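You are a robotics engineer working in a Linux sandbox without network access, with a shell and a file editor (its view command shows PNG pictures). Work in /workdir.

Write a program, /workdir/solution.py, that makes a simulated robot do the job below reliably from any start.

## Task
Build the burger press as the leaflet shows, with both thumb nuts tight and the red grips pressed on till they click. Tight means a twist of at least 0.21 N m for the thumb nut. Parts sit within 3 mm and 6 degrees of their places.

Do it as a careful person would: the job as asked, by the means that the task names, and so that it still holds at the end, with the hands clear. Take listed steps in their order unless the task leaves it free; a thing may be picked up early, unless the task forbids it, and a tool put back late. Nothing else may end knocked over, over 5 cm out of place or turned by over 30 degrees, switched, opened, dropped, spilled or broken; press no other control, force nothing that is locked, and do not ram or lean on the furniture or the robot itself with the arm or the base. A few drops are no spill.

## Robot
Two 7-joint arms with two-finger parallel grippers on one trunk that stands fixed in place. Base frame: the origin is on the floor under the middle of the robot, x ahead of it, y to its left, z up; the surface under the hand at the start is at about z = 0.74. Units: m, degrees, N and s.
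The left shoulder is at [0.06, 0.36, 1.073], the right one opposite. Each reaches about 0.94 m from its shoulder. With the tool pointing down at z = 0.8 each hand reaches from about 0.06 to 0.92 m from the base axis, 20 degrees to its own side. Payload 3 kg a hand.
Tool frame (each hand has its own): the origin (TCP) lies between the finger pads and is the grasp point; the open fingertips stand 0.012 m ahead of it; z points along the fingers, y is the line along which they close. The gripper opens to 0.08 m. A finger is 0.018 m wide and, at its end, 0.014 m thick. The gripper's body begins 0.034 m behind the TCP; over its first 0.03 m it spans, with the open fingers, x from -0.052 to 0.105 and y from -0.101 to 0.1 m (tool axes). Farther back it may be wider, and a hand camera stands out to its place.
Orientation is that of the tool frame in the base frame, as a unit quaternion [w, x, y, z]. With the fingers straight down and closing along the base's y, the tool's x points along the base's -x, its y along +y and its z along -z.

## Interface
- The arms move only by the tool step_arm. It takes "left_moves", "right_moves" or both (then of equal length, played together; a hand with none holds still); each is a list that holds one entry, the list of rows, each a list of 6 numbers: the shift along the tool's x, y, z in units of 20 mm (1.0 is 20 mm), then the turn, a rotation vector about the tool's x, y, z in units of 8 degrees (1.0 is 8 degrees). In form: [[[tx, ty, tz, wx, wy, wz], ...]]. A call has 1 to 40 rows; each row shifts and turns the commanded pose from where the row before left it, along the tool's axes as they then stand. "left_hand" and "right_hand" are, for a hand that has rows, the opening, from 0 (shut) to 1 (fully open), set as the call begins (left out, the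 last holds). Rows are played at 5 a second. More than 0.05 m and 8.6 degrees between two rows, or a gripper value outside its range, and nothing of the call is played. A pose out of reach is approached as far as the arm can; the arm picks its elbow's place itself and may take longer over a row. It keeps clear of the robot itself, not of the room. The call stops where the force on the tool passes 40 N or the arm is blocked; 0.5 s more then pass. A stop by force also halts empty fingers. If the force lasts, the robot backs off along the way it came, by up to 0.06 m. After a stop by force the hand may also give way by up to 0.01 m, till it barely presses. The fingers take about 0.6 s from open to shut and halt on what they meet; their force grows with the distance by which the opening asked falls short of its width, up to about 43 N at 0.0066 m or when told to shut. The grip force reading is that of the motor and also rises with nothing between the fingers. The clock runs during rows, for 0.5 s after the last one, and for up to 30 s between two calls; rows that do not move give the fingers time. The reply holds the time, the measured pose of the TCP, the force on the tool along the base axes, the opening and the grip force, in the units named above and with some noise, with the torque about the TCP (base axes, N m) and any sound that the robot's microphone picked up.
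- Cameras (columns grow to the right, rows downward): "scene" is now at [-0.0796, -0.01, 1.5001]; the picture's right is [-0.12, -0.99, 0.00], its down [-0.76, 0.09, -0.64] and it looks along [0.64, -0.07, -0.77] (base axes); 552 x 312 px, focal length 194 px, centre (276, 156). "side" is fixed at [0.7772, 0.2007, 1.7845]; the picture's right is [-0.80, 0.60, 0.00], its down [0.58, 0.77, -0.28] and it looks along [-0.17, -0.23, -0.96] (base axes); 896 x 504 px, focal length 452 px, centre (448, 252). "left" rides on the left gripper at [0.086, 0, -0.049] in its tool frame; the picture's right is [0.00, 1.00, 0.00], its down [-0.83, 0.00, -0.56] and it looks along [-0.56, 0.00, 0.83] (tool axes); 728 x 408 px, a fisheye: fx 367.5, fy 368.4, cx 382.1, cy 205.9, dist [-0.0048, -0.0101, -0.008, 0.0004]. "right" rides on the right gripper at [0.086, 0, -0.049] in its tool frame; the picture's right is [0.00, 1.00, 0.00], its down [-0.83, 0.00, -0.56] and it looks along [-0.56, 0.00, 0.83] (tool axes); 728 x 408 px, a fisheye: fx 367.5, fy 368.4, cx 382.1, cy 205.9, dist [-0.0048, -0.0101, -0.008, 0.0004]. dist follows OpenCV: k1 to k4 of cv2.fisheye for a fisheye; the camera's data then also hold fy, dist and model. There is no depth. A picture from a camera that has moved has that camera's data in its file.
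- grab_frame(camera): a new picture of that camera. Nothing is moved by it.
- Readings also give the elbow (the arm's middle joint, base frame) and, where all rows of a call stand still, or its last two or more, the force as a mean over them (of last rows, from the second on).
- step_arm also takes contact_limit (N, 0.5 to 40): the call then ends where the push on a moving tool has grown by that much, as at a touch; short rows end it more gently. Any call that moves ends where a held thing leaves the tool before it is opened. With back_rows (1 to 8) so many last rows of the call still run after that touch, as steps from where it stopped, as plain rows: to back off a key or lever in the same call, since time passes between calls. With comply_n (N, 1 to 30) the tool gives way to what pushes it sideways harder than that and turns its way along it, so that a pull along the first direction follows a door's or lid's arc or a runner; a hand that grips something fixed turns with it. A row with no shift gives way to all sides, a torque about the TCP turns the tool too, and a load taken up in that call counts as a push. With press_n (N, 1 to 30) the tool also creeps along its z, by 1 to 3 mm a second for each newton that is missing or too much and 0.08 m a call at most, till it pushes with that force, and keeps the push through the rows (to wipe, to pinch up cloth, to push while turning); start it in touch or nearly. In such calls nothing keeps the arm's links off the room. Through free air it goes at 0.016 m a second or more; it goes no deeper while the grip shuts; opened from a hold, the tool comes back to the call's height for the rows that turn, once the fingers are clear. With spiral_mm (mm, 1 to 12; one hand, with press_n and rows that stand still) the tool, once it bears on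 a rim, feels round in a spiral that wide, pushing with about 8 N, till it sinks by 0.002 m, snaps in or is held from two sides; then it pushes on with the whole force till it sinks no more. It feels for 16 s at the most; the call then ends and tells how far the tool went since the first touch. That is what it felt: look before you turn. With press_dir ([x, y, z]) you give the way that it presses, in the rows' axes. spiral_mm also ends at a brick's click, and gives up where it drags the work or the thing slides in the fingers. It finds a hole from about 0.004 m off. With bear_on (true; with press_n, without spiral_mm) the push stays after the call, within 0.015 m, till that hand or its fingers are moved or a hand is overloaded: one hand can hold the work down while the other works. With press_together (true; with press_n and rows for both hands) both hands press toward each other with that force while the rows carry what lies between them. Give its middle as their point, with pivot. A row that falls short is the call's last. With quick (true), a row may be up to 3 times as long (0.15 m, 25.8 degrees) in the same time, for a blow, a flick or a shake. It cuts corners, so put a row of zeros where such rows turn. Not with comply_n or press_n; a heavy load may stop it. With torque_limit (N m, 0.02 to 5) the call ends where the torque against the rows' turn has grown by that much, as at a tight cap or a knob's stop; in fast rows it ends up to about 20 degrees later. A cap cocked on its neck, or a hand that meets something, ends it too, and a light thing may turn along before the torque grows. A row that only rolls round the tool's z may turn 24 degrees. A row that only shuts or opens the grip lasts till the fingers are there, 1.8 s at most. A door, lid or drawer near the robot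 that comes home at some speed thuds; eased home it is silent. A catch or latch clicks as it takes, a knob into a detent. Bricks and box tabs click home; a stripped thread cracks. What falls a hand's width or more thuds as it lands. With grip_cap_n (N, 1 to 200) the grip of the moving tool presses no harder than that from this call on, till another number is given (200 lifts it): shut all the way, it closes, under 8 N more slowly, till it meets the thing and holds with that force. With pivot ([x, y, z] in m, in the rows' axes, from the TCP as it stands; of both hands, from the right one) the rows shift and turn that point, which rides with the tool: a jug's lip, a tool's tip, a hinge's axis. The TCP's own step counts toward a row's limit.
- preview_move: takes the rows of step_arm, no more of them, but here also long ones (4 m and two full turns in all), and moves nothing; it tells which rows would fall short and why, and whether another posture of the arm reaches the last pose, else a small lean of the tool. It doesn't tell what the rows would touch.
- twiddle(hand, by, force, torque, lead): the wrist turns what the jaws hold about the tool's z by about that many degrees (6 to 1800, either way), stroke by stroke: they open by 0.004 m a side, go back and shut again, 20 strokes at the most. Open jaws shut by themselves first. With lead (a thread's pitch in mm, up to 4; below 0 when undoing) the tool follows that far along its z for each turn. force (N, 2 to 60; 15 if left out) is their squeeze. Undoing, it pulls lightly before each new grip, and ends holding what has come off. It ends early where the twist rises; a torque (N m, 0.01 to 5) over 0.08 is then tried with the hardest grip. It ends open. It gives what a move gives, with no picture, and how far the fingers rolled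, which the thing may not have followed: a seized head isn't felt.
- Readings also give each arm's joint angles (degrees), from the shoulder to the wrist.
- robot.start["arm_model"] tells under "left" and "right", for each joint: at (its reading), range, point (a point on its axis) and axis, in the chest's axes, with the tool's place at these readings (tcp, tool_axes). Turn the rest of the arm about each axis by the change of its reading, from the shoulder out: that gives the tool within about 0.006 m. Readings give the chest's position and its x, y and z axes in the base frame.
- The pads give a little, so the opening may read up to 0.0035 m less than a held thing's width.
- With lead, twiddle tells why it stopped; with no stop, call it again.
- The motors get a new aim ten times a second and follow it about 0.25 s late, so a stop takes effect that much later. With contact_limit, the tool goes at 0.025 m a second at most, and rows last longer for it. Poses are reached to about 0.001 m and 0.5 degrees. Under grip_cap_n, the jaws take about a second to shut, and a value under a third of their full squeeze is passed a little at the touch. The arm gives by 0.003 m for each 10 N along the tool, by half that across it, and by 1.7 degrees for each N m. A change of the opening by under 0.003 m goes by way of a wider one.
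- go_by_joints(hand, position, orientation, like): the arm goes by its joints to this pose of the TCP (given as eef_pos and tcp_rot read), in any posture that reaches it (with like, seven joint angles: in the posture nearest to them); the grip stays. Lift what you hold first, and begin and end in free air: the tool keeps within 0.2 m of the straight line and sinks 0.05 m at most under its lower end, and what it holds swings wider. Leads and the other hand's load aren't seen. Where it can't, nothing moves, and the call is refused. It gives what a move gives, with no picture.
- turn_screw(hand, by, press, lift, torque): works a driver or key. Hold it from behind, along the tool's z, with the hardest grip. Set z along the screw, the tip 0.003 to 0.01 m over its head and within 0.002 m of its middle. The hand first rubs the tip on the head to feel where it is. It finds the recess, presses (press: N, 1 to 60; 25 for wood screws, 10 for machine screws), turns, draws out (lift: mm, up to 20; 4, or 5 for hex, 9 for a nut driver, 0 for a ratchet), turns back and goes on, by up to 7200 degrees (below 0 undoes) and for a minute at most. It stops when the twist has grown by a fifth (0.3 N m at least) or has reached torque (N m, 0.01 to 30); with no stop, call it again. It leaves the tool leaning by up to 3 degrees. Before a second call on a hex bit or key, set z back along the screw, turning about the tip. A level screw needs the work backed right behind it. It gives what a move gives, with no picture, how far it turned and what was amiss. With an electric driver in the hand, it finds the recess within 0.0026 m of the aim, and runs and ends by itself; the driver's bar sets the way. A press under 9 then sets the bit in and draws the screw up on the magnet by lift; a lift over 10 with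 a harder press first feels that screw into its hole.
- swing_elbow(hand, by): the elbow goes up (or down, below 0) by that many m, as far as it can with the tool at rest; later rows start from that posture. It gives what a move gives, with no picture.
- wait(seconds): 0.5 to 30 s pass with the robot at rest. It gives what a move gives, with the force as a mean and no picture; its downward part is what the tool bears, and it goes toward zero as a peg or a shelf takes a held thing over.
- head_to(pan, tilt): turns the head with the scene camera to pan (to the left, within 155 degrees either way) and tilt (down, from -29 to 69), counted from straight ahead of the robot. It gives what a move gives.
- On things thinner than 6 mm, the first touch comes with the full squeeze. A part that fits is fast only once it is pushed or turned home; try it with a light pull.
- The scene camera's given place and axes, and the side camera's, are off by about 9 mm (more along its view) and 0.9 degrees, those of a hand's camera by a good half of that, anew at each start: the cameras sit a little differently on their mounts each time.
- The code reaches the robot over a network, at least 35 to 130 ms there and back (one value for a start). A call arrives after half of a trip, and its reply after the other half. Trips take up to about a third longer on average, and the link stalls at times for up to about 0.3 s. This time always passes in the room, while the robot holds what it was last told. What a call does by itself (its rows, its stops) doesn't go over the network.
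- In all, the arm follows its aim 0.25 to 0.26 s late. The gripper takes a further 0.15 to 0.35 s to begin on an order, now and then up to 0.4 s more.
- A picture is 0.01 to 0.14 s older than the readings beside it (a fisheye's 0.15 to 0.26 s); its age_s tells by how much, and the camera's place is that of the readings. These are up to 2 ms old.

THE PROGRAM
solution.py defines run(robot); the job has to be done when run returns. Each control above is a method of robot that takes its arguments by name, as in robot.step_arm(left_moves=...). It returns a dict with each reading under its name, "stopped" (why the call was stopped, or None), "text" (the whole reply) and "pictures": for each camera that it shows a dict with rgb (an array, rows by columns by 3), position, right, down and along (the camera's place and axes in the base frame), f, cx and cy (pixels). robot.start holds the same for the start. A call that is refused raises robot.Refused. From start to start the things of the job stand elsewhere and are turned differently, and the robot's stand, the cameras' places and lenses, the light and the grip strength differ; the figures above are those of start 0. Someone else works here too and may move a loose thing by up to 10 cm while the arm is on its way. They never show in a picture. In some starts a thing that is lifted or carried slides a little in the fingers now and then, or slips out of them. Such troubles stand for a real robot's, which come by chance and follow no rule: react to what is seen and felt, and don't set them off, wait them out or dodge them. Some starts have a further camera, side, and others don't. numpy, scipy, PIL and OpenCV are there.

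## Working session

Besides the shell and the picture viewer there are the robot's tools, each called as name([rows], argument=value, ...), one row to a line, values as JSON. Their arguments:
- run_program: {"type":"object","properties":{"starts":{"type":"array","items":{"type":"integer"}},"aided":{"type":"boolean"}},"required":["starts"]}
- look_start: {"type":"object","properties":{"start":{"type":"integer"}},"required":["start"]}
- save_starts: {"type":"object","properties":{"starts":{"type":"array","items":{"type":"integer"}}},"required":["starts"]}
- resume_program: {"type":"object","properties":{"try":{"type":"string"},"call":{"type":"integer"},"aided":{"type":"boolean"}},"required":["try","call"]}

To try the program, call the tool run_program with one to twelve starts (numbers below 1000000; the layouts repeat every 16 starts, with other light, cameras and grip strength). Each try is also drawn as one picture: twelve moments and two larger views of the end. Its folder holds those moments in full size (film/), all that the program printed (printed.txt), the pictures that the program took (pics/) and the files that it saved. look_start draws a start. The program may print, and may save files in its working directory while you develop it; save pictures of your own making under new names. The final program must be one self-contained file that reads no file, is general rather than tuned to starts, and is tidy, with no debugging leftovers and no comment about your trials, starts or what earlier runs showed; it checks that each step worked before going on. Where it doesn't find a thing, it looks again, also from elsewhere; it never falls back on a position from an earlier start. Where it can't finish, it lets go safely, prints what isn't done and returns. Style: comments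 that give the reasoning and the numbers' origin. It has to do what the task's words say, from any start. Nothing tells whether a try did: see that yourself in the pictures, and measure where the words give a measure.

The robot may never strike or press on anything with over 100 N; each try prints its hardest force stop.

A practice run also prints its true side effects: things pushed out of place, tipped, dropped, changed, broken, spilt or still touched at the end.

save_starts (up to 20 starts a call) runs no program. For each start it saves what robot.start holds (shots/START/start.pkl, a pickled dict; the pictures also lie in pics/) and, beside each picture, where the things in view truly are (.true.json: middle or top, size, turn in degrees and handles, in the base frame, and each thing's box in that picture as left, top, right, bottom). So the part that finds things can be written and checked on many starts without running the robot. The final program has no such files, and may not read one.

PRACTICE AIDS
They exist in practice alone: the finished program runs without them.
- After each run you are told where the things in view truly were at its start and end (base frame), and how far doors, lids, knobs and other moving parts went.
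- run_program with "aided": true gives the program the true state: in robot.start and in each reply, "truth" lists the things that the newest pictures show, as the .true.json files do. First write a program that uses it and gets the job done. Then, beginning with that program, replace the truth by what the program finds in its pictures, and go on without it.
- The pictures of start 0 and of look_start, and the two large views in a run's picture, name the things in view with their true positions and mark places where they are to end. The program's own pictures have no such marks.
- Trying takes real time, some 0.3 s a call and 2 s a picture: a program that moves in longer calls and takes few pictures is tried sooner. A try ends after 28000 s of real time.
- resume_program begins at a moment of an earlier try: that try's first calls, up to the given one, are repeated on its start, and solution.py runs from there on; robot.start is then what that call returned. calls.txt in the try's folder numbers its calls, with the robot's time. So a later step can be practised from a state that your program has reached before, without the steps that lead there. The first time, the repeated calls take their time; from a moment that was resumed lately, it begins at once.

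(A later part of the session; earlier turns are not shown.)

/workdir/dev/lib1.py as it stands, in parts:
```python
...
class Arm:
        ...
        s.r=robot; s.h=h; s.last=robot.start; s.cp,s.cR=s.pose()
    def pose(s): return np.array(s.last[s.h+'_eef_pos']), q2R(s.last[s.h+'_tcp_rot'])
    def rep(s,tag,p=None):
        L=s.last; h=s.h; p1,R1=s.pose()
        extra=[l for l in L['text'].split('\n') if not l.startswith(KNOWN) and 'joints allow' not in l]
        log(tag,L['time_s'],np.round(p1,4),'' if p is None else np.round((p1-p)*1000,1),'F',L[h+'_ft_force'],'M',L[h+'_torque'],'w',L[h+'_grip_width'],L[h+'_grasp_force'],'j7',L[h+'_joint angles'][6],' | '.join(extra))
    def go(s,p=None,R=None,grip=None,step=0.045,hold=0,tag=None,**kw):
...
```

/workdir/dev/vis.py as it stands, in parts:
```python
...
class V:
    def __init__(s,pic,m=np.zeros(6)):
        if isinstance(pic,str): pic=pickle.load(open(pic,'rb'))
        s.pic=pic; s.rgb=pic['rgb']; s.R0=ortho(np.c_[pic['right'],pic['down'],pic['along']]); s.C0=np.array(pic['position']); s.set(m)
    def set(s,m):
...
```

View /workdir/view/a.png

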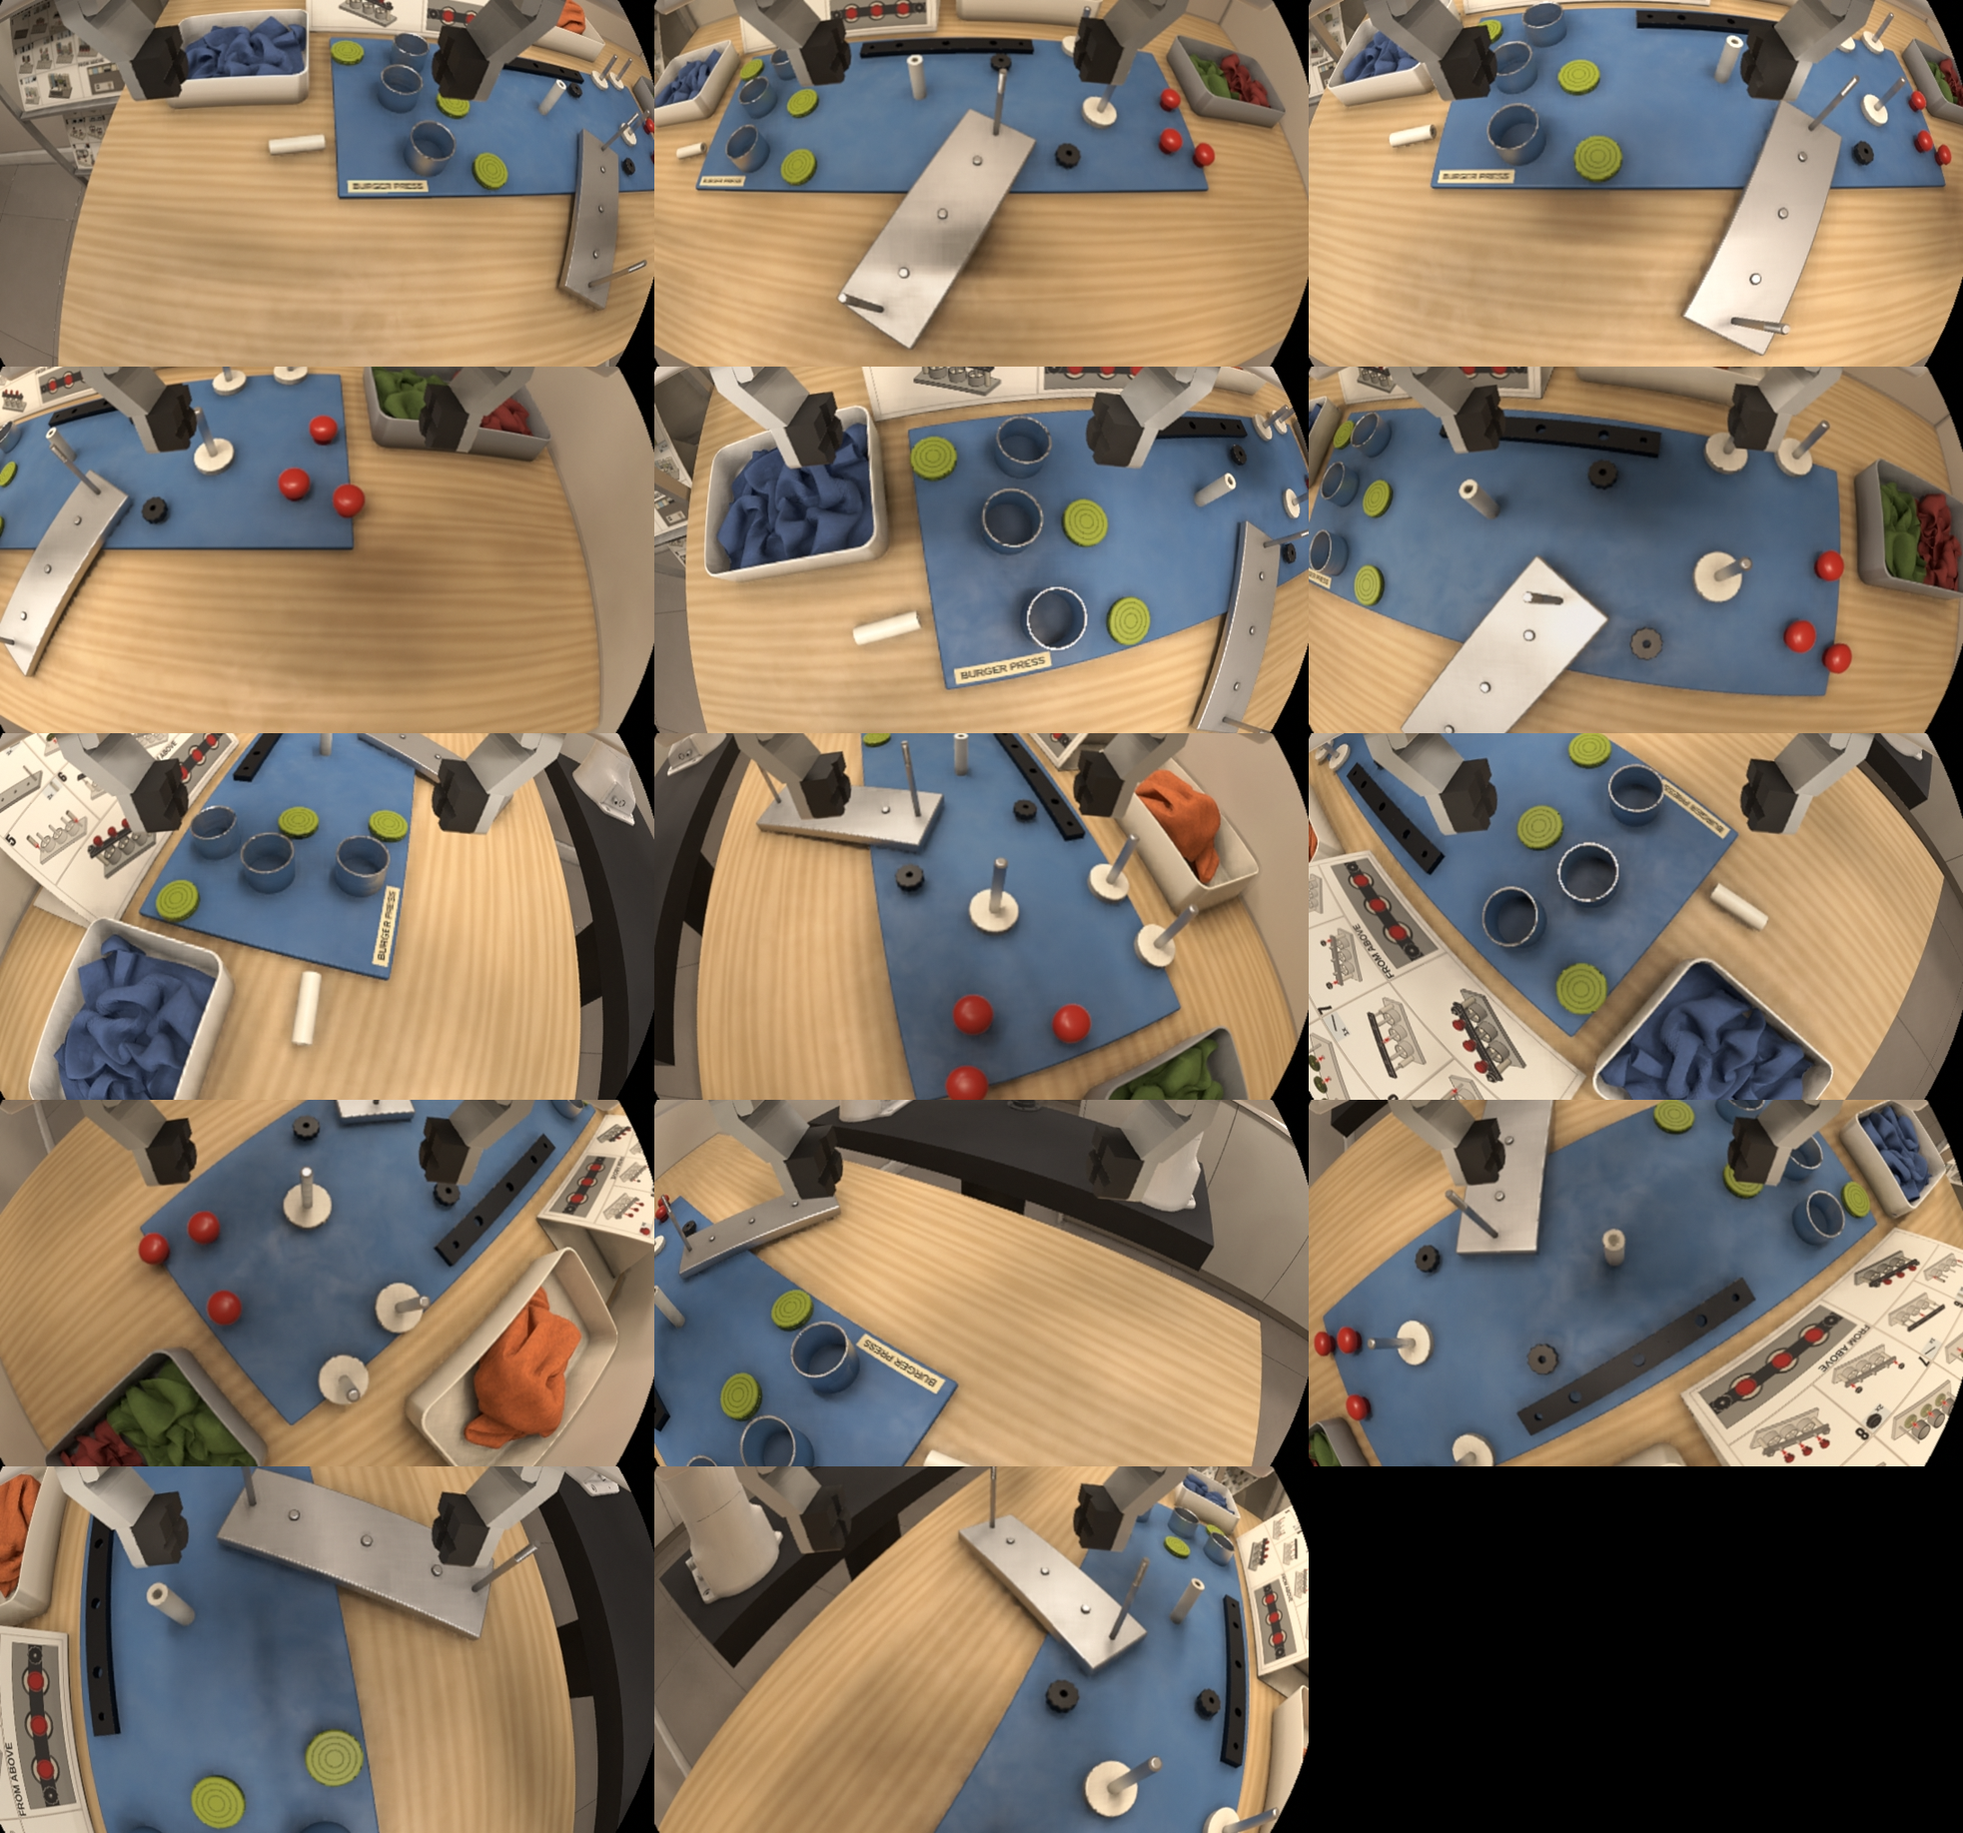

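```bash
cd /workdir; mkdir -p src; cat > src/a_head.py <<'E'
"""Builds the burger press: discs, rings, plungers, tubes, bar, thumb nuts, grips.

The two hand cameras first survey the table, which also calibrates them.  Every part is then
found by fitting its outline to the pictures.  Each is looked at again before it is picked up,
measured in the fingers, set down by touch, and checked in its place afterwards.
Units are metres, newtons and degrees; a pose is a 4 x 4 matrix.
"""
import itertools

import cv2
import numpy as np
from scipy import ndimage
from scipy.optimize import least_squares
from scipy.spatial.transform import Rotation

HANDS = ("left", "right")
X, Y, Z = np.eye(3)


# ---------------------------------------------------------------- poses

def unit(v):
    return v / (np.linalg.norm(v, axis=-1, keepdims=True) + 1e-12)


def turn(axis, degrees):
    return Rotation.from_rotvec(np.radians(degrees) * np.asarray(axis, float)).as_matrix()


def pose_of(position=(0, 0, 0), rotation=np.eye(3)):
    pose = np.eye(4)
    pose[:3, :3], pose[:3, 3] = rotation, position
    return pose


def moved(pose, shift):
    return pose_of(pose[:3, 3] + shift, pose[:3, :3])


def to_world(pose, points):
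    return points @ pose[:3, :3].T + pose[:3, 3]


def to_local(pose, points):
    return (points - pose[:3, 3]) @ pose[:3, :3]


def angle_between(a, b):
    return np.degrees(np.arccos(np.clip(unit(a) @ unit(b), -1, 1)))


def swing(a, b):
    """The smallest rotation that takes direction a to direction b."""
    axis = np.cross(a, b)
    return turn(unit(axis) if np.linalg.norm(axis) > 1e-9 else X, angle_between(a, b))


def heading(degrees):
    return np.array([np.cos(np.radians(degrees)), np.sin(np.radians(degrees)), 0.0])


def distance(a, b):
    return float(np.linalg.norm(a[:3, 3] - b[:3, 3]))


E
cat > src/b_view.py <<'E'
# ---------------------------------------------------------------- pictures

def tool_pose(reading, hand):
    w, x, y, z = reading[hand + "_tcp_rot"]
    return pose_of(reading[hand + "_eef_pos"], Rotation.from_quat([x, y, z, w]).as_matrix())


class View:
    """A picture from a hand's fisheye camera, with the pose that it was taken from."""

    def __init__(self, picture, reading, hand, mount):
        self.hand = hand
        self.rgb = cv2.GaussianBlur(np.asarray(picture["rgb"], np.uint8), (0, 0), 0.7)
        self.focal = np.array([picture["f"], picture["fy"]])
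        self.centre = np.array([picture["cx"], picture["cy"]])
        self.dist = picture["dist"]
        u, _, vt = np.linalg.svd(np.column_stack([picture[k] for k in ("right", "down", "along")]))
        self.stated = pose_of(picture["position"], u @ vt)
        self.tool = tool_pose(reading, hand)
        self.opening = reading[hand + "_grip_width"]
        self.set_mount(mount)

    def corrected(self, mount):
        """The camera's pose, given its mount's error (shift and rotation vector, camera axes)."""
        return self.stated @ pose_of(mount[:3], Rotation.from_rotvec(mount[3:]).as_matrix())

    def set_mount(self, mount):
        self.pose = self.corrected(mount)
        self.eye = self.pose[:3, 3]
        # Usable pixels: inside the lens's image circle, and not on the hand's own fingers.
        self.usable = np.zeros(self.rgb.shape[:2], np.uint8)
        cv2.circle(self.usable, tuple(int(c) for c in self.centre), int(0.96 * self.focal[0]), 1, -1)
        self.usable[:3] = self.usable[-3:] = self.usable[:, :3] = self.usable[:, -3:] = 0
        for side in (1, -1):
            finger = [(x, side * (self.opening / 2 + y), z) for x in (-0.012, 0.012)
                      for z, thick in ((0.0135, 0.016), (-0.008, 0.021), (-0.034, 0.036))
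                      for y in (-0.0012, thick)]
            self.hide(to_world(self.tool, np.array(finger)))

    def hide(self, points, margin=3):
        """Marks the pixels that a convex thing with these corner points covers as unusable."""
        hull = cv2.convexHull(np.round(self.project(points)).astype(np.int32))
        cv2.fillConvexPoly(self.usable, hull, 0)
        cv2.polylines(self.usable, [hull], True, 0, margin)

    def distortion(self, theta):
        k, t = self.dist, theta * theta
        return 1 + t * (k[0] + t * (k[1] + t * (k[2] + t * k[3])))

    def project(self, points):
        p = to_local(self.pose, points)
        r = np.hypot(p[..., 0], p[..., 1]) + 1e-9
        theta = np.arctan2(r, p[..., 2])
        scale = theta * self.distortion(np.minimum(theta, 1.4)) / r
        return self.centre + self.focal * scale[..., None] * p[..., :2]

    def rays(self, pixels):
        """Unit directions of these pixels, in the camera's axes."""
        p = (pixels - self.centre) / self.focal
        r = np.hypot(p[..., 0], p[..., 1]) + 1e-9
        theta = r
        for _ in range(5):
            theta = r / self.distortion(theta)
        return np.concatenate([p * (np.sin(theta) / r)[..., None], np.cos(theta)[..., None]], -1)

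    def sees(self, pixels):
        return sample(self.usable, pixels, cv2.INTER_NEAREST) > 0


def sample(image, pixels, mode=cv2.INTER_LINEAR):
    """The image's values at a list or a grid of pixels; zero outside of it."""
    grid = np.asarray(pixels, np.float32)
    shape = grid.shape[:-1] + image.shape[2:]
    if grid.size == 0:
        return np.zeros(shape, image.dtype)
    return cv2.remap(image, grid.reshape(-1, grid.shape[-2], 2), None, mode).reshape(shape)


def calibrate(views):
    """Each hand camera's mount error, from spots that several pictures show.

    The arms' poses are exact, so the error is that which makes the rays of each spot meet.
    """
    sift = cv2.SIFT_create(contrastThreshold=0.006, enable_precise_upscale=True)
    spots = []
    for view in views:
        mask = cv2.erode(view.usable, np.ones((9, 9), np.uint8))
        keys, looks = sift.detectAndCompute(cv2.cvtColor(view.rgb, cv2.COLOR_RGB2GRAY), mask)
        spots.append((view.rays(np.array([k.pt for k in keys]).reshape(-1, 2)), looks))
    first, second, rays_a, rays_b = [], [], [], []
    for i, j in itertools.combinations(range(len(views)), 2):
        if min(len(spots[i][0]), len(spots[j][0])) < 2:
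            continue
        for best, other in cv2.BFMatcher().knnMatch(spots[i][1], spots[j][1], k=2):
            if best.distance < 0.72 * other.distance:
                first.append(i)
                second.append(j)
                rays_a.append(spots[i][0][best.queryIdx])
                rays_b.append(spots[j][0][best.trainIdx])
    first, second, rays_a, rays_b = map(np.array, (first, second, rays_a, rays_b))

    def meet(mounts):
        """For each pair of rays: by how many pixels they miss, and where they come closest."""
        poses = np.array([v.corrected(mounts.reshape(2, 6)[HANDS.index(v.hand)]) for v in views])
        a = np.einsum("nij,nj->ni", poses[first, :3, :3], rays_a)
        b = np.einsum("nij,nj->ni", poses[second, :3, :3], rays_b)
        between = poses[second, :3, 3] - poses[first, :3, 3]
        na, nb = np.cross(between, a), np.cross(between, b)
        miss = (na * b).sum(1) / np.sqrt((na * na + nb * nb).sum(1)) * views[0].focal[0]
        cos = (a * b).sum(1)
        depth = ((a - cos[:, None] * b) * between).sum(1) / (1 - cos * cos + 1e-9)
        return miss, poses[first, :3, 3] + a * depth[:, None]

    mounts = np.zeros(12)
    spread = np.tile([0.005] * 3 + [0.009] * 3, 2)      # the mounts' stated play: 5 mm, 0.5 degrees
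    for gate, scale in ((20, 3.0), (4, 0.7), (1.5, 0.3)):
        miss, place = meet(mounts)
        good = (abs(miss) < gate) & (abs(place[:, 2] - 0.83) < 0.13)
        mounts = least_squares(lambda m: np.r_[meet(m)[0][good], 0.3 * m / spread], mounts,
                               loss="soft_l1", f_scale=scale, x_scale=spread, max_nfev=12).x
    return dict(zip(HANDS, mounts.reshape(2, 6)))


E
cat > dev/data.py <<'E'
import pickle,glob,json,os,sys,time
def load(*names):
    g={}
    src=''.join(open(f).read() for f in sorted(glob.glob('/workdir/src/*.py')) if not names or os.path.basename(f)[0] in names[0])
    open('/tmp/_lib.py','w').write(src); exec(compile(src,'/tmp/_lib.py','exec'),g); return g
def folder(s): return glob.glob(f'/workdir/runs/0[01][09]_start{s}')[0]
def survey(g,s,cal=True):
    import numpy as np
    f=folder(s); V=[]
    m=pickle.load(open(f+'/mount.pkl','rb')) if cal and os.path.exists(f+'/mount.pkl') else {h:np.zeros(6) for h in('left','right')}
    for i in range(7):
        for h in('left','right'):
            p=pickle.load(open(f'{f}/s{i}_{h}.pkl','rb')); V.append(g['View'](p,p['reading'],h,m[h]))
    return V,json.load(open(f+'/truth.json'))
E
cat > dev/t1.py <<'E'
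from data import *
globals().update(load()); g=globals()
for s in range(16,32):
    V,T=survey(g,s,False); t=time.time(); m=calibrate(V); t=time.time()-t
    pickle.dump(m,open(folder(s)+'/mount.pkl','wb'))
    m2=calibrate(V[:4]+V[6:10]); 
    print(s,round(t,1),*[f"{np.round(m[h][:3]*1e3,1)}{np.round(np.degrees(m[h][3:]),2)} d{np.round((m2[h]-m[h])[:3]*1e3,1)}" for h in HANDS])
E
cd dev; python3 t1.py
```

```text
Traceback (most recent call last):
  File "/workdir/dev/t1.py", line 4, in <module>
    V,T=survey(g,s,False); t=time.time(); m=calibrate(V); t=time.time()-t
        ~~~~~~^^^^^^^^^^^
  File "/workdir/dev/data.py", line 13, in survey
    p=pickle.load(open(f'{f}/s{i}_{h}.pkl','rb')); V.append(g['View'](p,p['reading'],h,m[h]))
                                                            ~~~~~~~~~^^^^^^^^^^^^^^^^^^^^^^^
  File "/tmp/_lib.py", line 84, in __init__
    self.tool = tool_pose(reading, hand)
                ~~~~~~~~~^^^^^^^^^^^^^^^
  File "/tmp/_lib.py", line 69, in tool_pose
    w, x, y, z = reading[hand + "_tcp_rot"]
                 ~~~~~~~^^^^^^^^^^^^^^^^^^^
KeyError: 'left_tcp_rot'
```

```bash
cd /workdir; python3 -c "
import pickle
p=pickle.load(open('runs/009_start16/s0_left.pkl','rb')); print({k:(v if k!='rgb' else v.shape) for k,v in p.items()})
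p=pickle.load(open('shots/1/start.pkl','rb')); print(p.keys()); 
import numpy as np
from scipy.spatial.transform import Rotation as Rot
for s in range(0,16,3):
  p=pickle.load(open(f'shots/{s}/start.pkl','rb'))
  for h in ('left','right'):
    q=p[h+'_tcp_rot']; R=Rot.from_quat(list(q[1:])+[q[0]]).as_matrix(); c=p['pictures'][h]
    print(np.round(R.T@(np.array(c['position'])-p[h+'_eef_pos'])*1e3,2), np.round(R.T@c['along'],4), np.round(R.T@c['right'],4), c['f'],c['fy'],c['cx'],c['cy'],c['dist'])
"
```

```text
{'position': array([0.3781, 0.259 , 1.1012]), 'right': array([0.0029, 1.    , 0.    ]), 'down': array([ 0.8814, -0.0026,  0.4724]), 'along': array([ 0.4724, -0.0014, -0.8814]), 'f': 367.5, 'cx': 382.1, 'cy': 205.9, 'fy': 368.4, 'dist': array([-0.0048, -0.0101, -0.008 ,  0.0004]), 'model': 'fisheye', 'age_s': 0.237, 'rgb': (408, 728, 3), 'reading': {'stopped': None, 'text': 'taken', 'taken': ''}}
dict_keys(['stopped', 'text', 'time_s', 'left_eef_pos', 'left_tcp_rot', 'left_ft_force', 'left_torque', 'left_grip_width', 'left_grasp_force', 'left_joint angles', 'left_elbow', 'right_eef_pos', 'right_tcp_rot', 'right_ft_force', 'right_torque', 'right_grip_width', 'right_grasp_force', 'right_joint angles', 'right_elbow', 'chest position', 'chest axes', 'head pan, tilt', 'pictures', 'arm_model'])
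[ 86.    0.  -49.2] [-5.620e-01 -5.000e-04  8.272e-01] [2.e-04 1.e+00 7.e-04] 367.5 368.4 382.1 205.9 [-0.0048 -0.0101 -0.008   0.0004]
[ 84.9   0.8 -48.6] [-5.618e-01 -7.000e-04  8.272e-01] [1.e-04 1.e+00 1.e-03] 367.5 368.4 382.1 205.9 [-0.0048 -0.0101 -0.008   0.0004]
[ 86.2  -0.6 -49.3] [-0.5605  0.0013  0.8282] [ 1.7e-03  1.0e+00 -3.0e-04] 367.5 368.4 382.1 205.9 [-0.0048 -0.0101 -0.008   0.0004]
[ 86.   -1.3 -48.4] [-5.601e-01  8.000e-04  8.284e-01] [0.0014 1.     0.    ] 367.5 368.4 382.1 205.9 [-0.0048 -0.0101 -0.008   0.0004]
[ 85.7  -0.2 -49.2] [-5.616e-01  2.000e-04  8.274e-01] [ 3.e-04  1.e+00 -1.e-04] 367.5 368.4 382.1 205.9 [-0.0048 -0.0101 -0.008   0.0004]
[ 84.7   0.  -48.5] [-5.615e-01  7.000e-04  8.275e-01] [ 2.e-04  1.e+00 -7.e-04] 367.5 368.4 382.1 205.9 [-0.0048 -0.0101 -0.008   0.0004]
[ 85.8   0.1 -49.2] [-5.633e-01 -4.000e-04  8.263e-01] [-7.e-04  1.e+00 -1.e-04] 367.5 368.4 382.1 205.9 [-0.0048 -0.0101 -0.008   0.0004]
[ 85.    0.6 -48.6] [-5.633e-01 -2.000e-04  8.262e-01] [-8.e-04  1.e+00 -3.e-04] 367.5 368.4 382.1 205.9 [-0.0048 -0.0101 -0.008   0.0004]
[ 85.8   0.1 -49.5] [-0.5617  0.001   0.8273] [-1.0e-04  1.0e+00 -1.3e-03] 367.5 368.4 382.1 205.9 [-0.0048 -0.0101 -0.008   0.0004]
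[ 84.8    0.37 -48.2 ] [-5.618e-01  1.000e-04  8.273e-01] [-0.0016  1.     -0.0012] 367.5 368.4 382.1 205.9 [-0.0048 -0.0101 -0.008   0.0004]
[ 85.4   0.3 -49.2] [-5.618e-01 -1.000e-04  8.273e-01] [1.1e-03 1.0e+00 9.0e-04] 367.5 368.4 382.1 205.9 [-0.0048 -0.0101 -0.008   0.0004]
[ 84.6   0.7 -48.3] [-5.618e-01 -4.000e-04  8.273e-01] [7.e-04 1.e+00 9.e-04] 367.5 368.4 382.1 205.9 [-0.0048 -0.0101 -0.008   0.0004]
```

```bash
cd /workdir; python3 -c "
import pickle,glob
import numpy as np
from scipy.spatial.transform import Rotation as Rot
for s in range(2):
 for h in ('left','right'):
  for i in range(0,8,2):
    c=pickle.load(open(f'runs/004_start{s}/v{i}_{h}.pkl','rb')); p=c['reading']
    if h+'_tcp_rot' not in p: print(p); break
    q=p[h+'_tcp_rot']; R=Rot.from_quat(list(q[1:])+[q[0]]).as_matrix()
    print(s,h,np.round(R.T@(np.array(c['position'])-p[h+'_eef_pos'])*1e3,2), np.round(R.T@c['along'],4), np.round(R.T@c['right'],4))
"; cat dev/lib0.py | head -40; head -c 1200 runs/007_start1/calls.txt; head -5 runs/007_start1/log.txt
```

```text
0 left [ 85.84   0.3  -49.2 ] [-0.5621 -0.0015  0.827 ] [-5.0e-04  1.0e+00  1.4e-03]
0 left [ 86.31   0.25 -48.95] [-0.5633 -0.0014  0.8262] [3.0e-04 1.0e+00 1.8e-03]
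0 left [ 8.596e+01 -1.000e-02 -4.919e+01] [-0.5622 -0.0015  0.8269] [-0.      1.      0.0019]
0 left [ 85.67   0.2  -49.22] [-0.562   0.001   0.8272] [ 8.e-04  1.e+00 -6.e-04]
0 right [ 84.99   0.68 -48.6 ] [-0.5633 -0.001   0.8264] [4.0e-04 1.0e+00 1.4e-03]
0 right [ 84.63  -0.17 -49.04] [-5.613e-01  7.000e-04  8.276e-01] [ 1.1e-03  1.0e+00 -1.0e-04]
0 right [ 85.31   0.89 -48.62] [-0.562  -0.0018  0.8272] [-2.0e-04  1.0e+00  2.1e-03]
0 right [ 85.62   1.37 -48.33] [-0.5638 -0.0022  0.8259] [-2.0e-04  1.0e+00  2.5e-03]
1 left [ 86.39   0.42 -48.96] [-5.648e-01 -8.000e-04  8.252e-01] [6.0e-04 1.0e+00 1.5e-03]
1 left [ 86.04   0.17 -49.18] [-5.640e-01  8.000e-04  8.257e-01] [ 0.     1.    -0.001]
1 left [ 86.12   0.11 -49.51] [-0.5627  0.0019  0.8267] [ 6.0e-04  1.0e+00 -1.8e-03]
1 left [ 86.07   0.35 -49.16] [-0.5628 -0.      0.8266] [0.0015 0.9999 0.0012]
1 right [ 86.27   1.08 -48.18] [-5.647e-01  5.000e-04  8.254e-01] [1.6e-03 1.0e+00 6.0e-04]
1 right [ 85.13   1.59 -48.79] [-0.5636 -0.0026  0.8261] [-5.0e-04  1.0e+00  2.7e-03]
1 right [ 86.1    0.93 -48.62] [-0.563   0.0018  0.8264] [ 0.0016  1.     -0.0012]
1 right [ 87.04   0.73 -48.44] [-0.5631  0.0015  0.8264] [ 1.9e-03  1.0e+00 -5.0e-04]
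import numpy as np, cv2, pickle, time
from scipy.spatial.transform import Rotation as Rot
from PIL import Image
DOWN=np.array([[-1.,0,0],[0,1,0],[0,0,-1]])
def q2R(q): return Rot.from_quat([q[1],q[2],q[3],q[0]]).as_matrix()
def R2q(R):
    q=Rot.from_matrix(R).as_quat(); return [q[3],q[0],q[1],q[2]]
def Rz(a): return Rot.from_euler('z',a,degrees=True).as_matrix()
def Ry(a): return Rot.from_euler('y',a,degrees=True).as_matrix()
def Rx(a): return Rot.from_euler('x',a,degrees=True).as_matrix()
class Bot:
    def __init__(s,robot):
        s.r=robot; s.last=robot.start
    def pose(s,h): return np.array(s.last[h+'_eef_pos']), q2R(s.last[h+'_tcp_rot'])
    def rows(s,p0,R0,p1,R1,step=0.04,ang=8.0,n=None):
        rv=Rot.from_matrix(R0.T@R1).as_rotvec()
        if n is None: n=max(1,int(np.ceil(max(np.linalg.norm(p1-p0)/step,np.degrees(np.linalg.norm(rv))/ang))))
        out=[]
        for i in range(n):
            Ri=R0@Rot.from_rotvec(rv*i/n).as_matrix()
            out.append([float(v) for v in np.r_[Ri.T@(p1-p0)/n/0.02,np.degrees(rv)/n/8]])
        return out
    def go(s,h,p,R=None,grip=None,step=0.04,ang=8,**kw):
        p0,R0=s.pose(h)
        if R is None: R=R0
        rows=s.rows(p0,R0,np.array(p,float),R,step,ang)
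        for i in range(0,len(rows),40):
            a={h+'_moves':[rows[i:i+40]]}
            if grip is not None: a[h+'_hand']=grip
            t=time.time()
            s.last=s.r.step_arm(**a,**kw)
        p1,R1=s.pose(h)
        print('go',h,np.round(p,4),'err',np.round((p1-p)*1000,1),round(np.degrees(Rot.from_matrix(R.T@R1).magnitude()),2),s.last['stopped'],'t',s.last['time_s'],list(s.last.get('pictures',{}).keys()), round(time.time()-t,2))
        return s.last
    def snap(s,cam,name=None):
        r=s.r.grab_frame(camera=cam)
        pic=r['pictures'][cam]
        if name:
            Image.fromarray(pic['rgb']).save(name+'.png'); pickle.dump(dict(pic),open(name+'.pkl','wb'))
        return pic
1 1.1 s step_arm
2 3.3 s step_arm
3 4.4 s step_arm
4 5.5 s wait
5 5.5 s grab_frame
6 7.0 s step_arm
7 8.8 s step_arm
8 10.1 s step_arm
9 12.1 s step_arm
10 13.5 s step_arm
11 14.5 s wait
12 14.6 s grab_frame
13 16.8 s step_arm
14 18.6 s step_arm
15 19.9 s step_arm
16 21.0 s wait
17 21.0 s grab_frame
18 21.9 s step_arm
19 24.1 s step_arm
20 25.3 s step_arm
21 26.3 s wait
22 26.4 s grab_frame
23 27.7 s step_arm
24 29.4 s step_arm
25 30.8 s step_arm
26 32.9 s step_arm
27 34.1 s step_arm
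28 35.1 s wait
29 35.2 s grab_frame
30 37.2 s step_arm
31 38.8 s step_arm
32 40.1 s step_arm
33 41.2 s wait
34 41.2 s grab_frame
35 43.6 s step_arm
36 44.9 s step_arm
37 46.2 s step_arm
38 47.4 s step_arm
39 48.4 s wait
40 48.4 s grab_frame
41 50.0 s step_arm
42 51.9 s step_arm
43 53.2 s step_arm
44 55.4 s step_arm
45 56.6 s step_arm
46 57.7 s wait
47 57.7 s grab_frame
48 60.2 s step_arm
49 62.0 s step_arm
50 63.3 s step_arm
51 64.3 s wait
52 64.4 s grab_frame
53 65.3 s step_arm
54 67.5 s step_arm
55 68.4 s step_arm
56 69.5 s wait
57 69.5 s grab_frame
58 71.0 s step_arm
59 72.8 s step_arm
60 74.1 s step_arm
61 76.2 s step_arm
62 77.4 s step_arm
63 78.4 s wait
64 78.5 s grab_frame
65 81.1 s step_arm
66 d0 down 7.0 [0.5631 0.0298 0.7636] [ 0.1 -0.2  0.1] F [-0.2, 0.1, -0.2] M [0.0, -0.02, -0.01] w 0.0704 0.0 j7 -12.0 
d0 shut 8.8 [0.5628 0.0297 0.7631] [-0.2 -0.2 -0.4] F [0.6, -0.2, -0.1] M [0.01, 0.02, 0.02] w 0.052 42.8 j7 -12.0 
d0 up 10.1 [0.5618 0.0287 0.929 ] [-1.2 -1.2 -1. ] F [1.0, 0.3, -0.2] M [0.02, 0.01, 0.0] w 0.052 43.3 j7 -15.9 
d0 above 13.5 [ 0.5885 -0.2474  0.8025] [0.8 0.6 0. ] F [-0.1, -0.8, 0.1] M [0.03, -0.01, 0.0] w 0.052 43.1 j7 -41.7 
d0 in 16.8 [ 0.5876 -0.2478  0.7822] [-0.1  0.2  3.7] F [0.0, 0.2, 0.9] M [0.03, 0.02, 0.0] w 0.052 42.2 j7 -41.1 stopped in row 7 (right hand): the force on the tool changed by as much as was asked; the commanded pose now lies on the row's line, as far along as the tool got
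```

```bash
cd /workdir; python3 -c "
import pickle,glob
import numpy as np
np.set_printoptions(suppress=True)
from scipy.spatial.transform import Rotation as Rot
M=np.array([[0,-0.8271,-0.562],[1,0,0],[0,-0.562,0.8271]])
for s in range(1):
 for h in ('left','right'):
  for i in range(8):
    c=pickle.load(open(f'runs/004_start{s}/v{i}_{h}.pkl','rb')); p=c['reading']
    q=p[h+'_tcp_rot']; R=Rot.from_quat(list(q[1:])+[q[0]]).as_matrix()
    Rc=np.c_[c['right'],c['down'],c['along']]@M.T
    print(s,h,np.round((np.array(c['position'])-Rc@[.086,0,-.049]-p[h+'_eef_pos'])*1e3,2), np.round(np.degrees(Rot.from_matrix(Rc@R.T).as_rotvec()),2),q,p[h+'_eef_pos'])
"; cat dev/e3.py | head -30; grep -n reading dev/e[234].py
```

```text
0 left [0.22 0.19 0.15] [-0.09 -0.01 -0.  ] [-0.166, -0.001, 0.986, 0.002] [0.5718, 0.1508, 1.0224]
0 left [0.12 0.17 0.14] [-0.1  -0.   -0.01] [-0.166, -0.001, 0.986, 0.002] [0.653, 0.1495, 1.024]
0 left [-0.01  0.27  0.16] [-0.13  0.    0.05] [-0.152, 0.377, 0.912, 0.063] [0.5859, 0.1635, 0.9955]
0 left [0.18 0.26 0.37] [-0.09 -0.07  0.06] [-0.157, -0.337, 0.927, -0.056] [0.5848, 0.1367, 0.9934]
0 left [ 0.02 -0.1   0.22] [-0.11 -0.01 -0.01] [0.052, 0.0, 0.999, 0.001] [0.4787, 0.1498, 0.962]
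0 left [0.12 0.29 0.  ] [0.02 0.01 0.  ] [-0.292, 0.001, 0.956, 0.0] [0.5947, 0.1518, 0.9621]
0 left [0.12 0.42 0.22] [0.03 0.02 0.05] [0.005, -0.259, 0.966, 0.002] [0.5372, 0.1127, 0.9318]
0 left [0.17 0.31 0.04] [ 0.   -0.03 -0.05] [0.005, 0.34, 0.94, -0.005] [0.5445, 0.1979, 0.9313]
0 right [ 0.93  0.64 -0.63] [-0.07 -0.08  0.05] [-0.168, 0.0, 0.986, -0.001] [0.5726, -0.3984, 1.0256]
0 right [ 0.81  0.85 -0.84] [-0.07 -0.07  0.06] [-0.168, 0.0, 0.986, -0.001] [0.651, -0.3993, 1.0258]
0 right [ 0.92  0.82 -0.47] [-0.02  0.05  0.06] [-0.154, -0.377, 0.911, -0.063] [0.5839, -0.414, 0.9951]
0 right [ 0.92  0.64 -0.64] [-0.08 -0.08  0.  ] [-0.156, 0.337, 0.927, 0.057] [0.5844, -0.3874, 0.9943]
0 right [ 0.72  0.78 -0.32] [-0.12  0.01 -0.02] [0.052, 0.0, 0.999, 0.001] [0.478, -0.3991, 0.9616]
0 right [ 1.01  0.91 -0.76] [-0.04 -0.02  0.01] [-0.293, 0.001, 0.956, 0.0] [0.5925, -0.3998, 0.9614]
0 right [ 1.03  0.81 -0.47] [-0.19 -0.04 -0.02] [0.005, 0.258, 0.966, 0.0] [0.5344, -0.3643, 0.9319]
0 right [ 1.04  0.93 -0.51] [0.03 0.08 0.05] [0.007, -0.341, 0.94, 0.002] [0.5426, -0.4477, 0.9322]
CAMAX=np.array([-0.562,0,0.827])
class B2(Bot):
    def __init__(s,robot):
        super().__init__(robot); s.cmd={h:s.pose(h) for h in('left','right')}
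    def both(s,tg,hold=0):
        n=1
        for h,(p,R) in tg.items(): n=max(n,len(s.rows(*s.cmd[h],p,R,0.045,8.3)))
        a={h+'_moves':[s.rows(*s.cmd[h],p,R,n=n)+[[0]*6]*hold] for h,(p,R) in tg.items()}
        t=time.time()
        s.last=s.r.step_arm(**a)
        s.cmd.update(tg)
        s.rep(tg,f'n={n} dt={time.time()-t:.1f}')
    def rep(s,tg,x=''):
        o=f"t={s.last['time_s']} {s.last['stopped']} {x}"
        for h,(p,R) in tg.items():
            p1,R1=s.pose(h); o+=f" {h} {np.round((p1-p)*1000,1)} {np.round(np.degrees(Rot.from_matrix(R1@R.T).as_rotvec()),2)}"
        print(o)
def view(target,dist,tilt,yaw):
    R=Rz(yaw)@Ry(34.2-tilt)@DOWN
    return cam_to_tcp(np.array(target)-R@CAMAX*dist,R),R
def run(robot):
    T0=time.time(); print('wall',T0)
    b=B2(robot)
    L=(0.6,0.15,0.75); Rr=(0.6,-0.4,0.75)
    V=[(0.36,15,0,0),(0.36,15,0,0.08),(0.33,15,45,0),(0.33,15,-40,0),(0.33,40,0,0),(0.30,0,0,-0.05),(0.28,35,-30,0),(0.28,35,40,0)]
    for i,(d,t,y,dx) in enumerate(V):
        tg={'left':view(np.add(L,(dx,0,0)),d,t,-y),'right':view(np.add(Rr,(dx,0,0)),d,t,y)}
        b.both(tg)
        for k in range(2):
            b.last=robot.wait(seconds=0.5); b.rep(tg)
dev/e3.py:33:            d=dict(pic); d['reading']={k:v for k,v in b.last.items() if k!='pictures'}; d['cmd']=tg[h]
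dev/e4.py:21:        pic=s.snap(h); d=dict(pic); d['reading']={k:v for k,v in s.last.items() if k!='pictures'}
```

```bash
cd /workdir
python3 - <<'E'
import re
s=open('src/b_view.py').read()
s=s.replace('''def tool_pose(reading, hand):
    w, x, y, z = reading[hand + "_tcp_rot"]
    return pose_of(reading[hand + "_eef_pos"], Rotation.from_quat([x, y, z, w]).as_matrix())
''','''# A hand camera's pose in its tool frame, from the robot's description: it leans in by 34.2 degrees.
CAMERA_ON_TOOL = pose_of([0.086, 0, -0.049], turn(Y, -34.2) @ turn(Z, 90))
''')
s=s.replace("def __init__(self, picture, reading, hand, mount):","def __init__(self, picture, hand, opening, mount):")
s=s.replace('''        self.tool = tool_pose(reading, hand)
        self.opening = reading[hand + "_grip_width"]
''','''        self.tool = self.stated @ np.linalg.inv(CAMERA_ON_TOOL)
        self.opening = opening
''')
open('src/b_view.py','w').write(s)
s=open('dev/data.py').read().replace("g['View'](p,p['reading'],h,m[h])","g['View'](p,h,0.08,m[h])"); open('dev/data.py','w').write(s)
E
cd dev; python3 t1.py
```

```text
16 1.9 [-0.9  4.6  8.3][-0.29 -0.11  0.05] d[-0.6  0.7 -1.4] [-2.6 -1.4 -7. ][-0.07 -0.26  0.1 ] d[ 1.4  2.6 -3.7]
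17 1.8 [-3.1  1.7  8. ][-0.05 -0.29 -0.82] d[-0.2 -0.   0.5] [-2.2  1.6  1.9][ 0.09 -0.35 -0.29] d[ 2.   1.3 -0.4]
18 1.5 [ 0.6 -1.3 -5.5][ 0.29  0.31 -0.36] d[ 0.5  0.4 -1.1] [-0.2  4.5 -3.7][-0.32  0.   -0.01] d[ 2.7  4.1 -2.9]
19 1.6 [ 5.  -0.  11.4][-0.34 -0.17 -0.24] d[-1.   0.6  0.2] [ 1.8  0.1 -3.3][ 0.07 -0.41  0.12] d[-0.1  2.4  0.6]
20 1.6 [-0.5  9.2  3. ][-0.03  0.15 -0.16] d[ 0.2 -0.2  1.1] [-0.8 -0.6 -6.5][-0.14 -0.04  0.2 ] d[-0.6  2.4  0.6]
21 1.8 [-0.3 -1.2 -8.5][ 0.05 -0.46 -0.05] d[ 0.3 -1.2 -0.1] [0.9 1.5 5.9][-0.11 -0.05 -0.17] d[ 1.2  1.4 -1.2]
22 1.6 [  2.1   3.2 -11.2][-0.18  0.3   0.01] d[ 0.7 -0.   1.3] [-3.6  0.9 -5.6][ 0.03 -0.14  0.02] d[0.9 0.1 1.7]
23 1.7 [ 0.5 -4.8 -2.1][-0.31 -0.07 -0.16] d[-0.8  1.6  1. ] [ 3.3 -7.2 -2.7][-0.13 -0.06 -0.2 ] d[0.  3.8 0.1]
24 1.9 [3.4 0.9 5.5][ 0.04 -0.32  0.24] d[-0.4 -1.4 -0.2] [-4.5  2.3 -6.2][-0.17 -0.37 -0.15] d[ 0.2 -1.7  1.6]
25 1.8 [ 4.8  3.3 -9.3][-0.24 -0.5  -0.43] d[ 0.6 -0.9 -1.3] [ 1.6 -2.  -4.7][-0.21  0.06  0.07] d[-1.8 -0.8 -1.5]
26 1.5 [3.5 0.6 1.8][-0.29  0.29 -0.27] d[ 1.1  1.6 -1.8] [-2.3  1.5  4.9][ 0.04 -0.49  0.09] d[ 1.3  0.3 -1.4]
27 1.5 [-2.4 -2.6  0.7][ 0.25  0.28 -0.1 ] d[-1.  -1.9  1.7] [-1.8 -2.8 -5.7][-0.11  0.35 -0.2 ] d[-1.   3.  -0.8]
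28 1.8 [-1.   2.6 -6.6][-0.26  0.3  -0.31] d[1.2 4.7 0.8] [0.  7.  6.7][ 0.69  0.04 -0.01] d[-1.4  7.3  1.4]
29 1.6 [ 1.  -0.5  2.5][-0.    0.07 -0.33] d[0.1 0.1 0.1] [-3.5 -2.3 -1.4][-0.27  0.21 -0.21] d[-3.   1.2 -1.7]
30 1.8 [-1.  -3.9 -7.5][0.29 0.59 0.12] d[-0.2  0.2  0.5] [ 0.3 10.4 -9.2][ 0.29 -0.17  0.3 ] d[ 0.9  1.5 -0.5]
31 1.5 [ 4.1  1.3 -0.4][ 0.09 -0.27  0.35] d[-0.1 -2.4  0.1] [-4.4  2.2  5.2][ 0.07 -0.16 -0.1 ] d[-1.7 -0.2  0.2]
```

```bash
cd /workdir; ls runs/008_start1/*.pkl | xargs -n1 basename | tr '\n' ' '; cat > /tmp/a.py <<'E'
import sys; sys.path.insert(0,'dev')
from vis import *
import glob
fs=sorted(glob.glob('runs/008_start1/g*.pkl'))[:4]+sorted(glob.glob('runs/007_start1/n*.pkl'))[:2]
print(fs)
ims=[cv2.resize(pickle.load(open(f,'rb'))['rgb'][::-1,::-1][0:330,180:510],None,fx=1.8,fy=1.8,interpolation=cv2.INTER_CUBIC) for f in fs]
while len(ims)<6: ims.append(ims[0]*0)
Image.fromarray(np.vstack([np.hstack(ims[:3]),np.hstack(ims[3:])])).save('view/a.png')
E
python3 /tmp/a.py
```

```text
a.pkl b.pkl c.pkl d.pkl g0_pre.pkl g_above.pkl g_done.pkl g_touch.pkl tw0.pkl tw1.pkl tw2.pkl ['runs/008_start1/g0_pre.pkl', 'runs/008_start1/g_above.pkl', 'runs/008_start1/g_done.pkl', 'runs/008_start1/g_touch.pkl', 'runs/007_start1/n0_above.pkl', 'runs/007_start1/n0_pre.pkl']
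```

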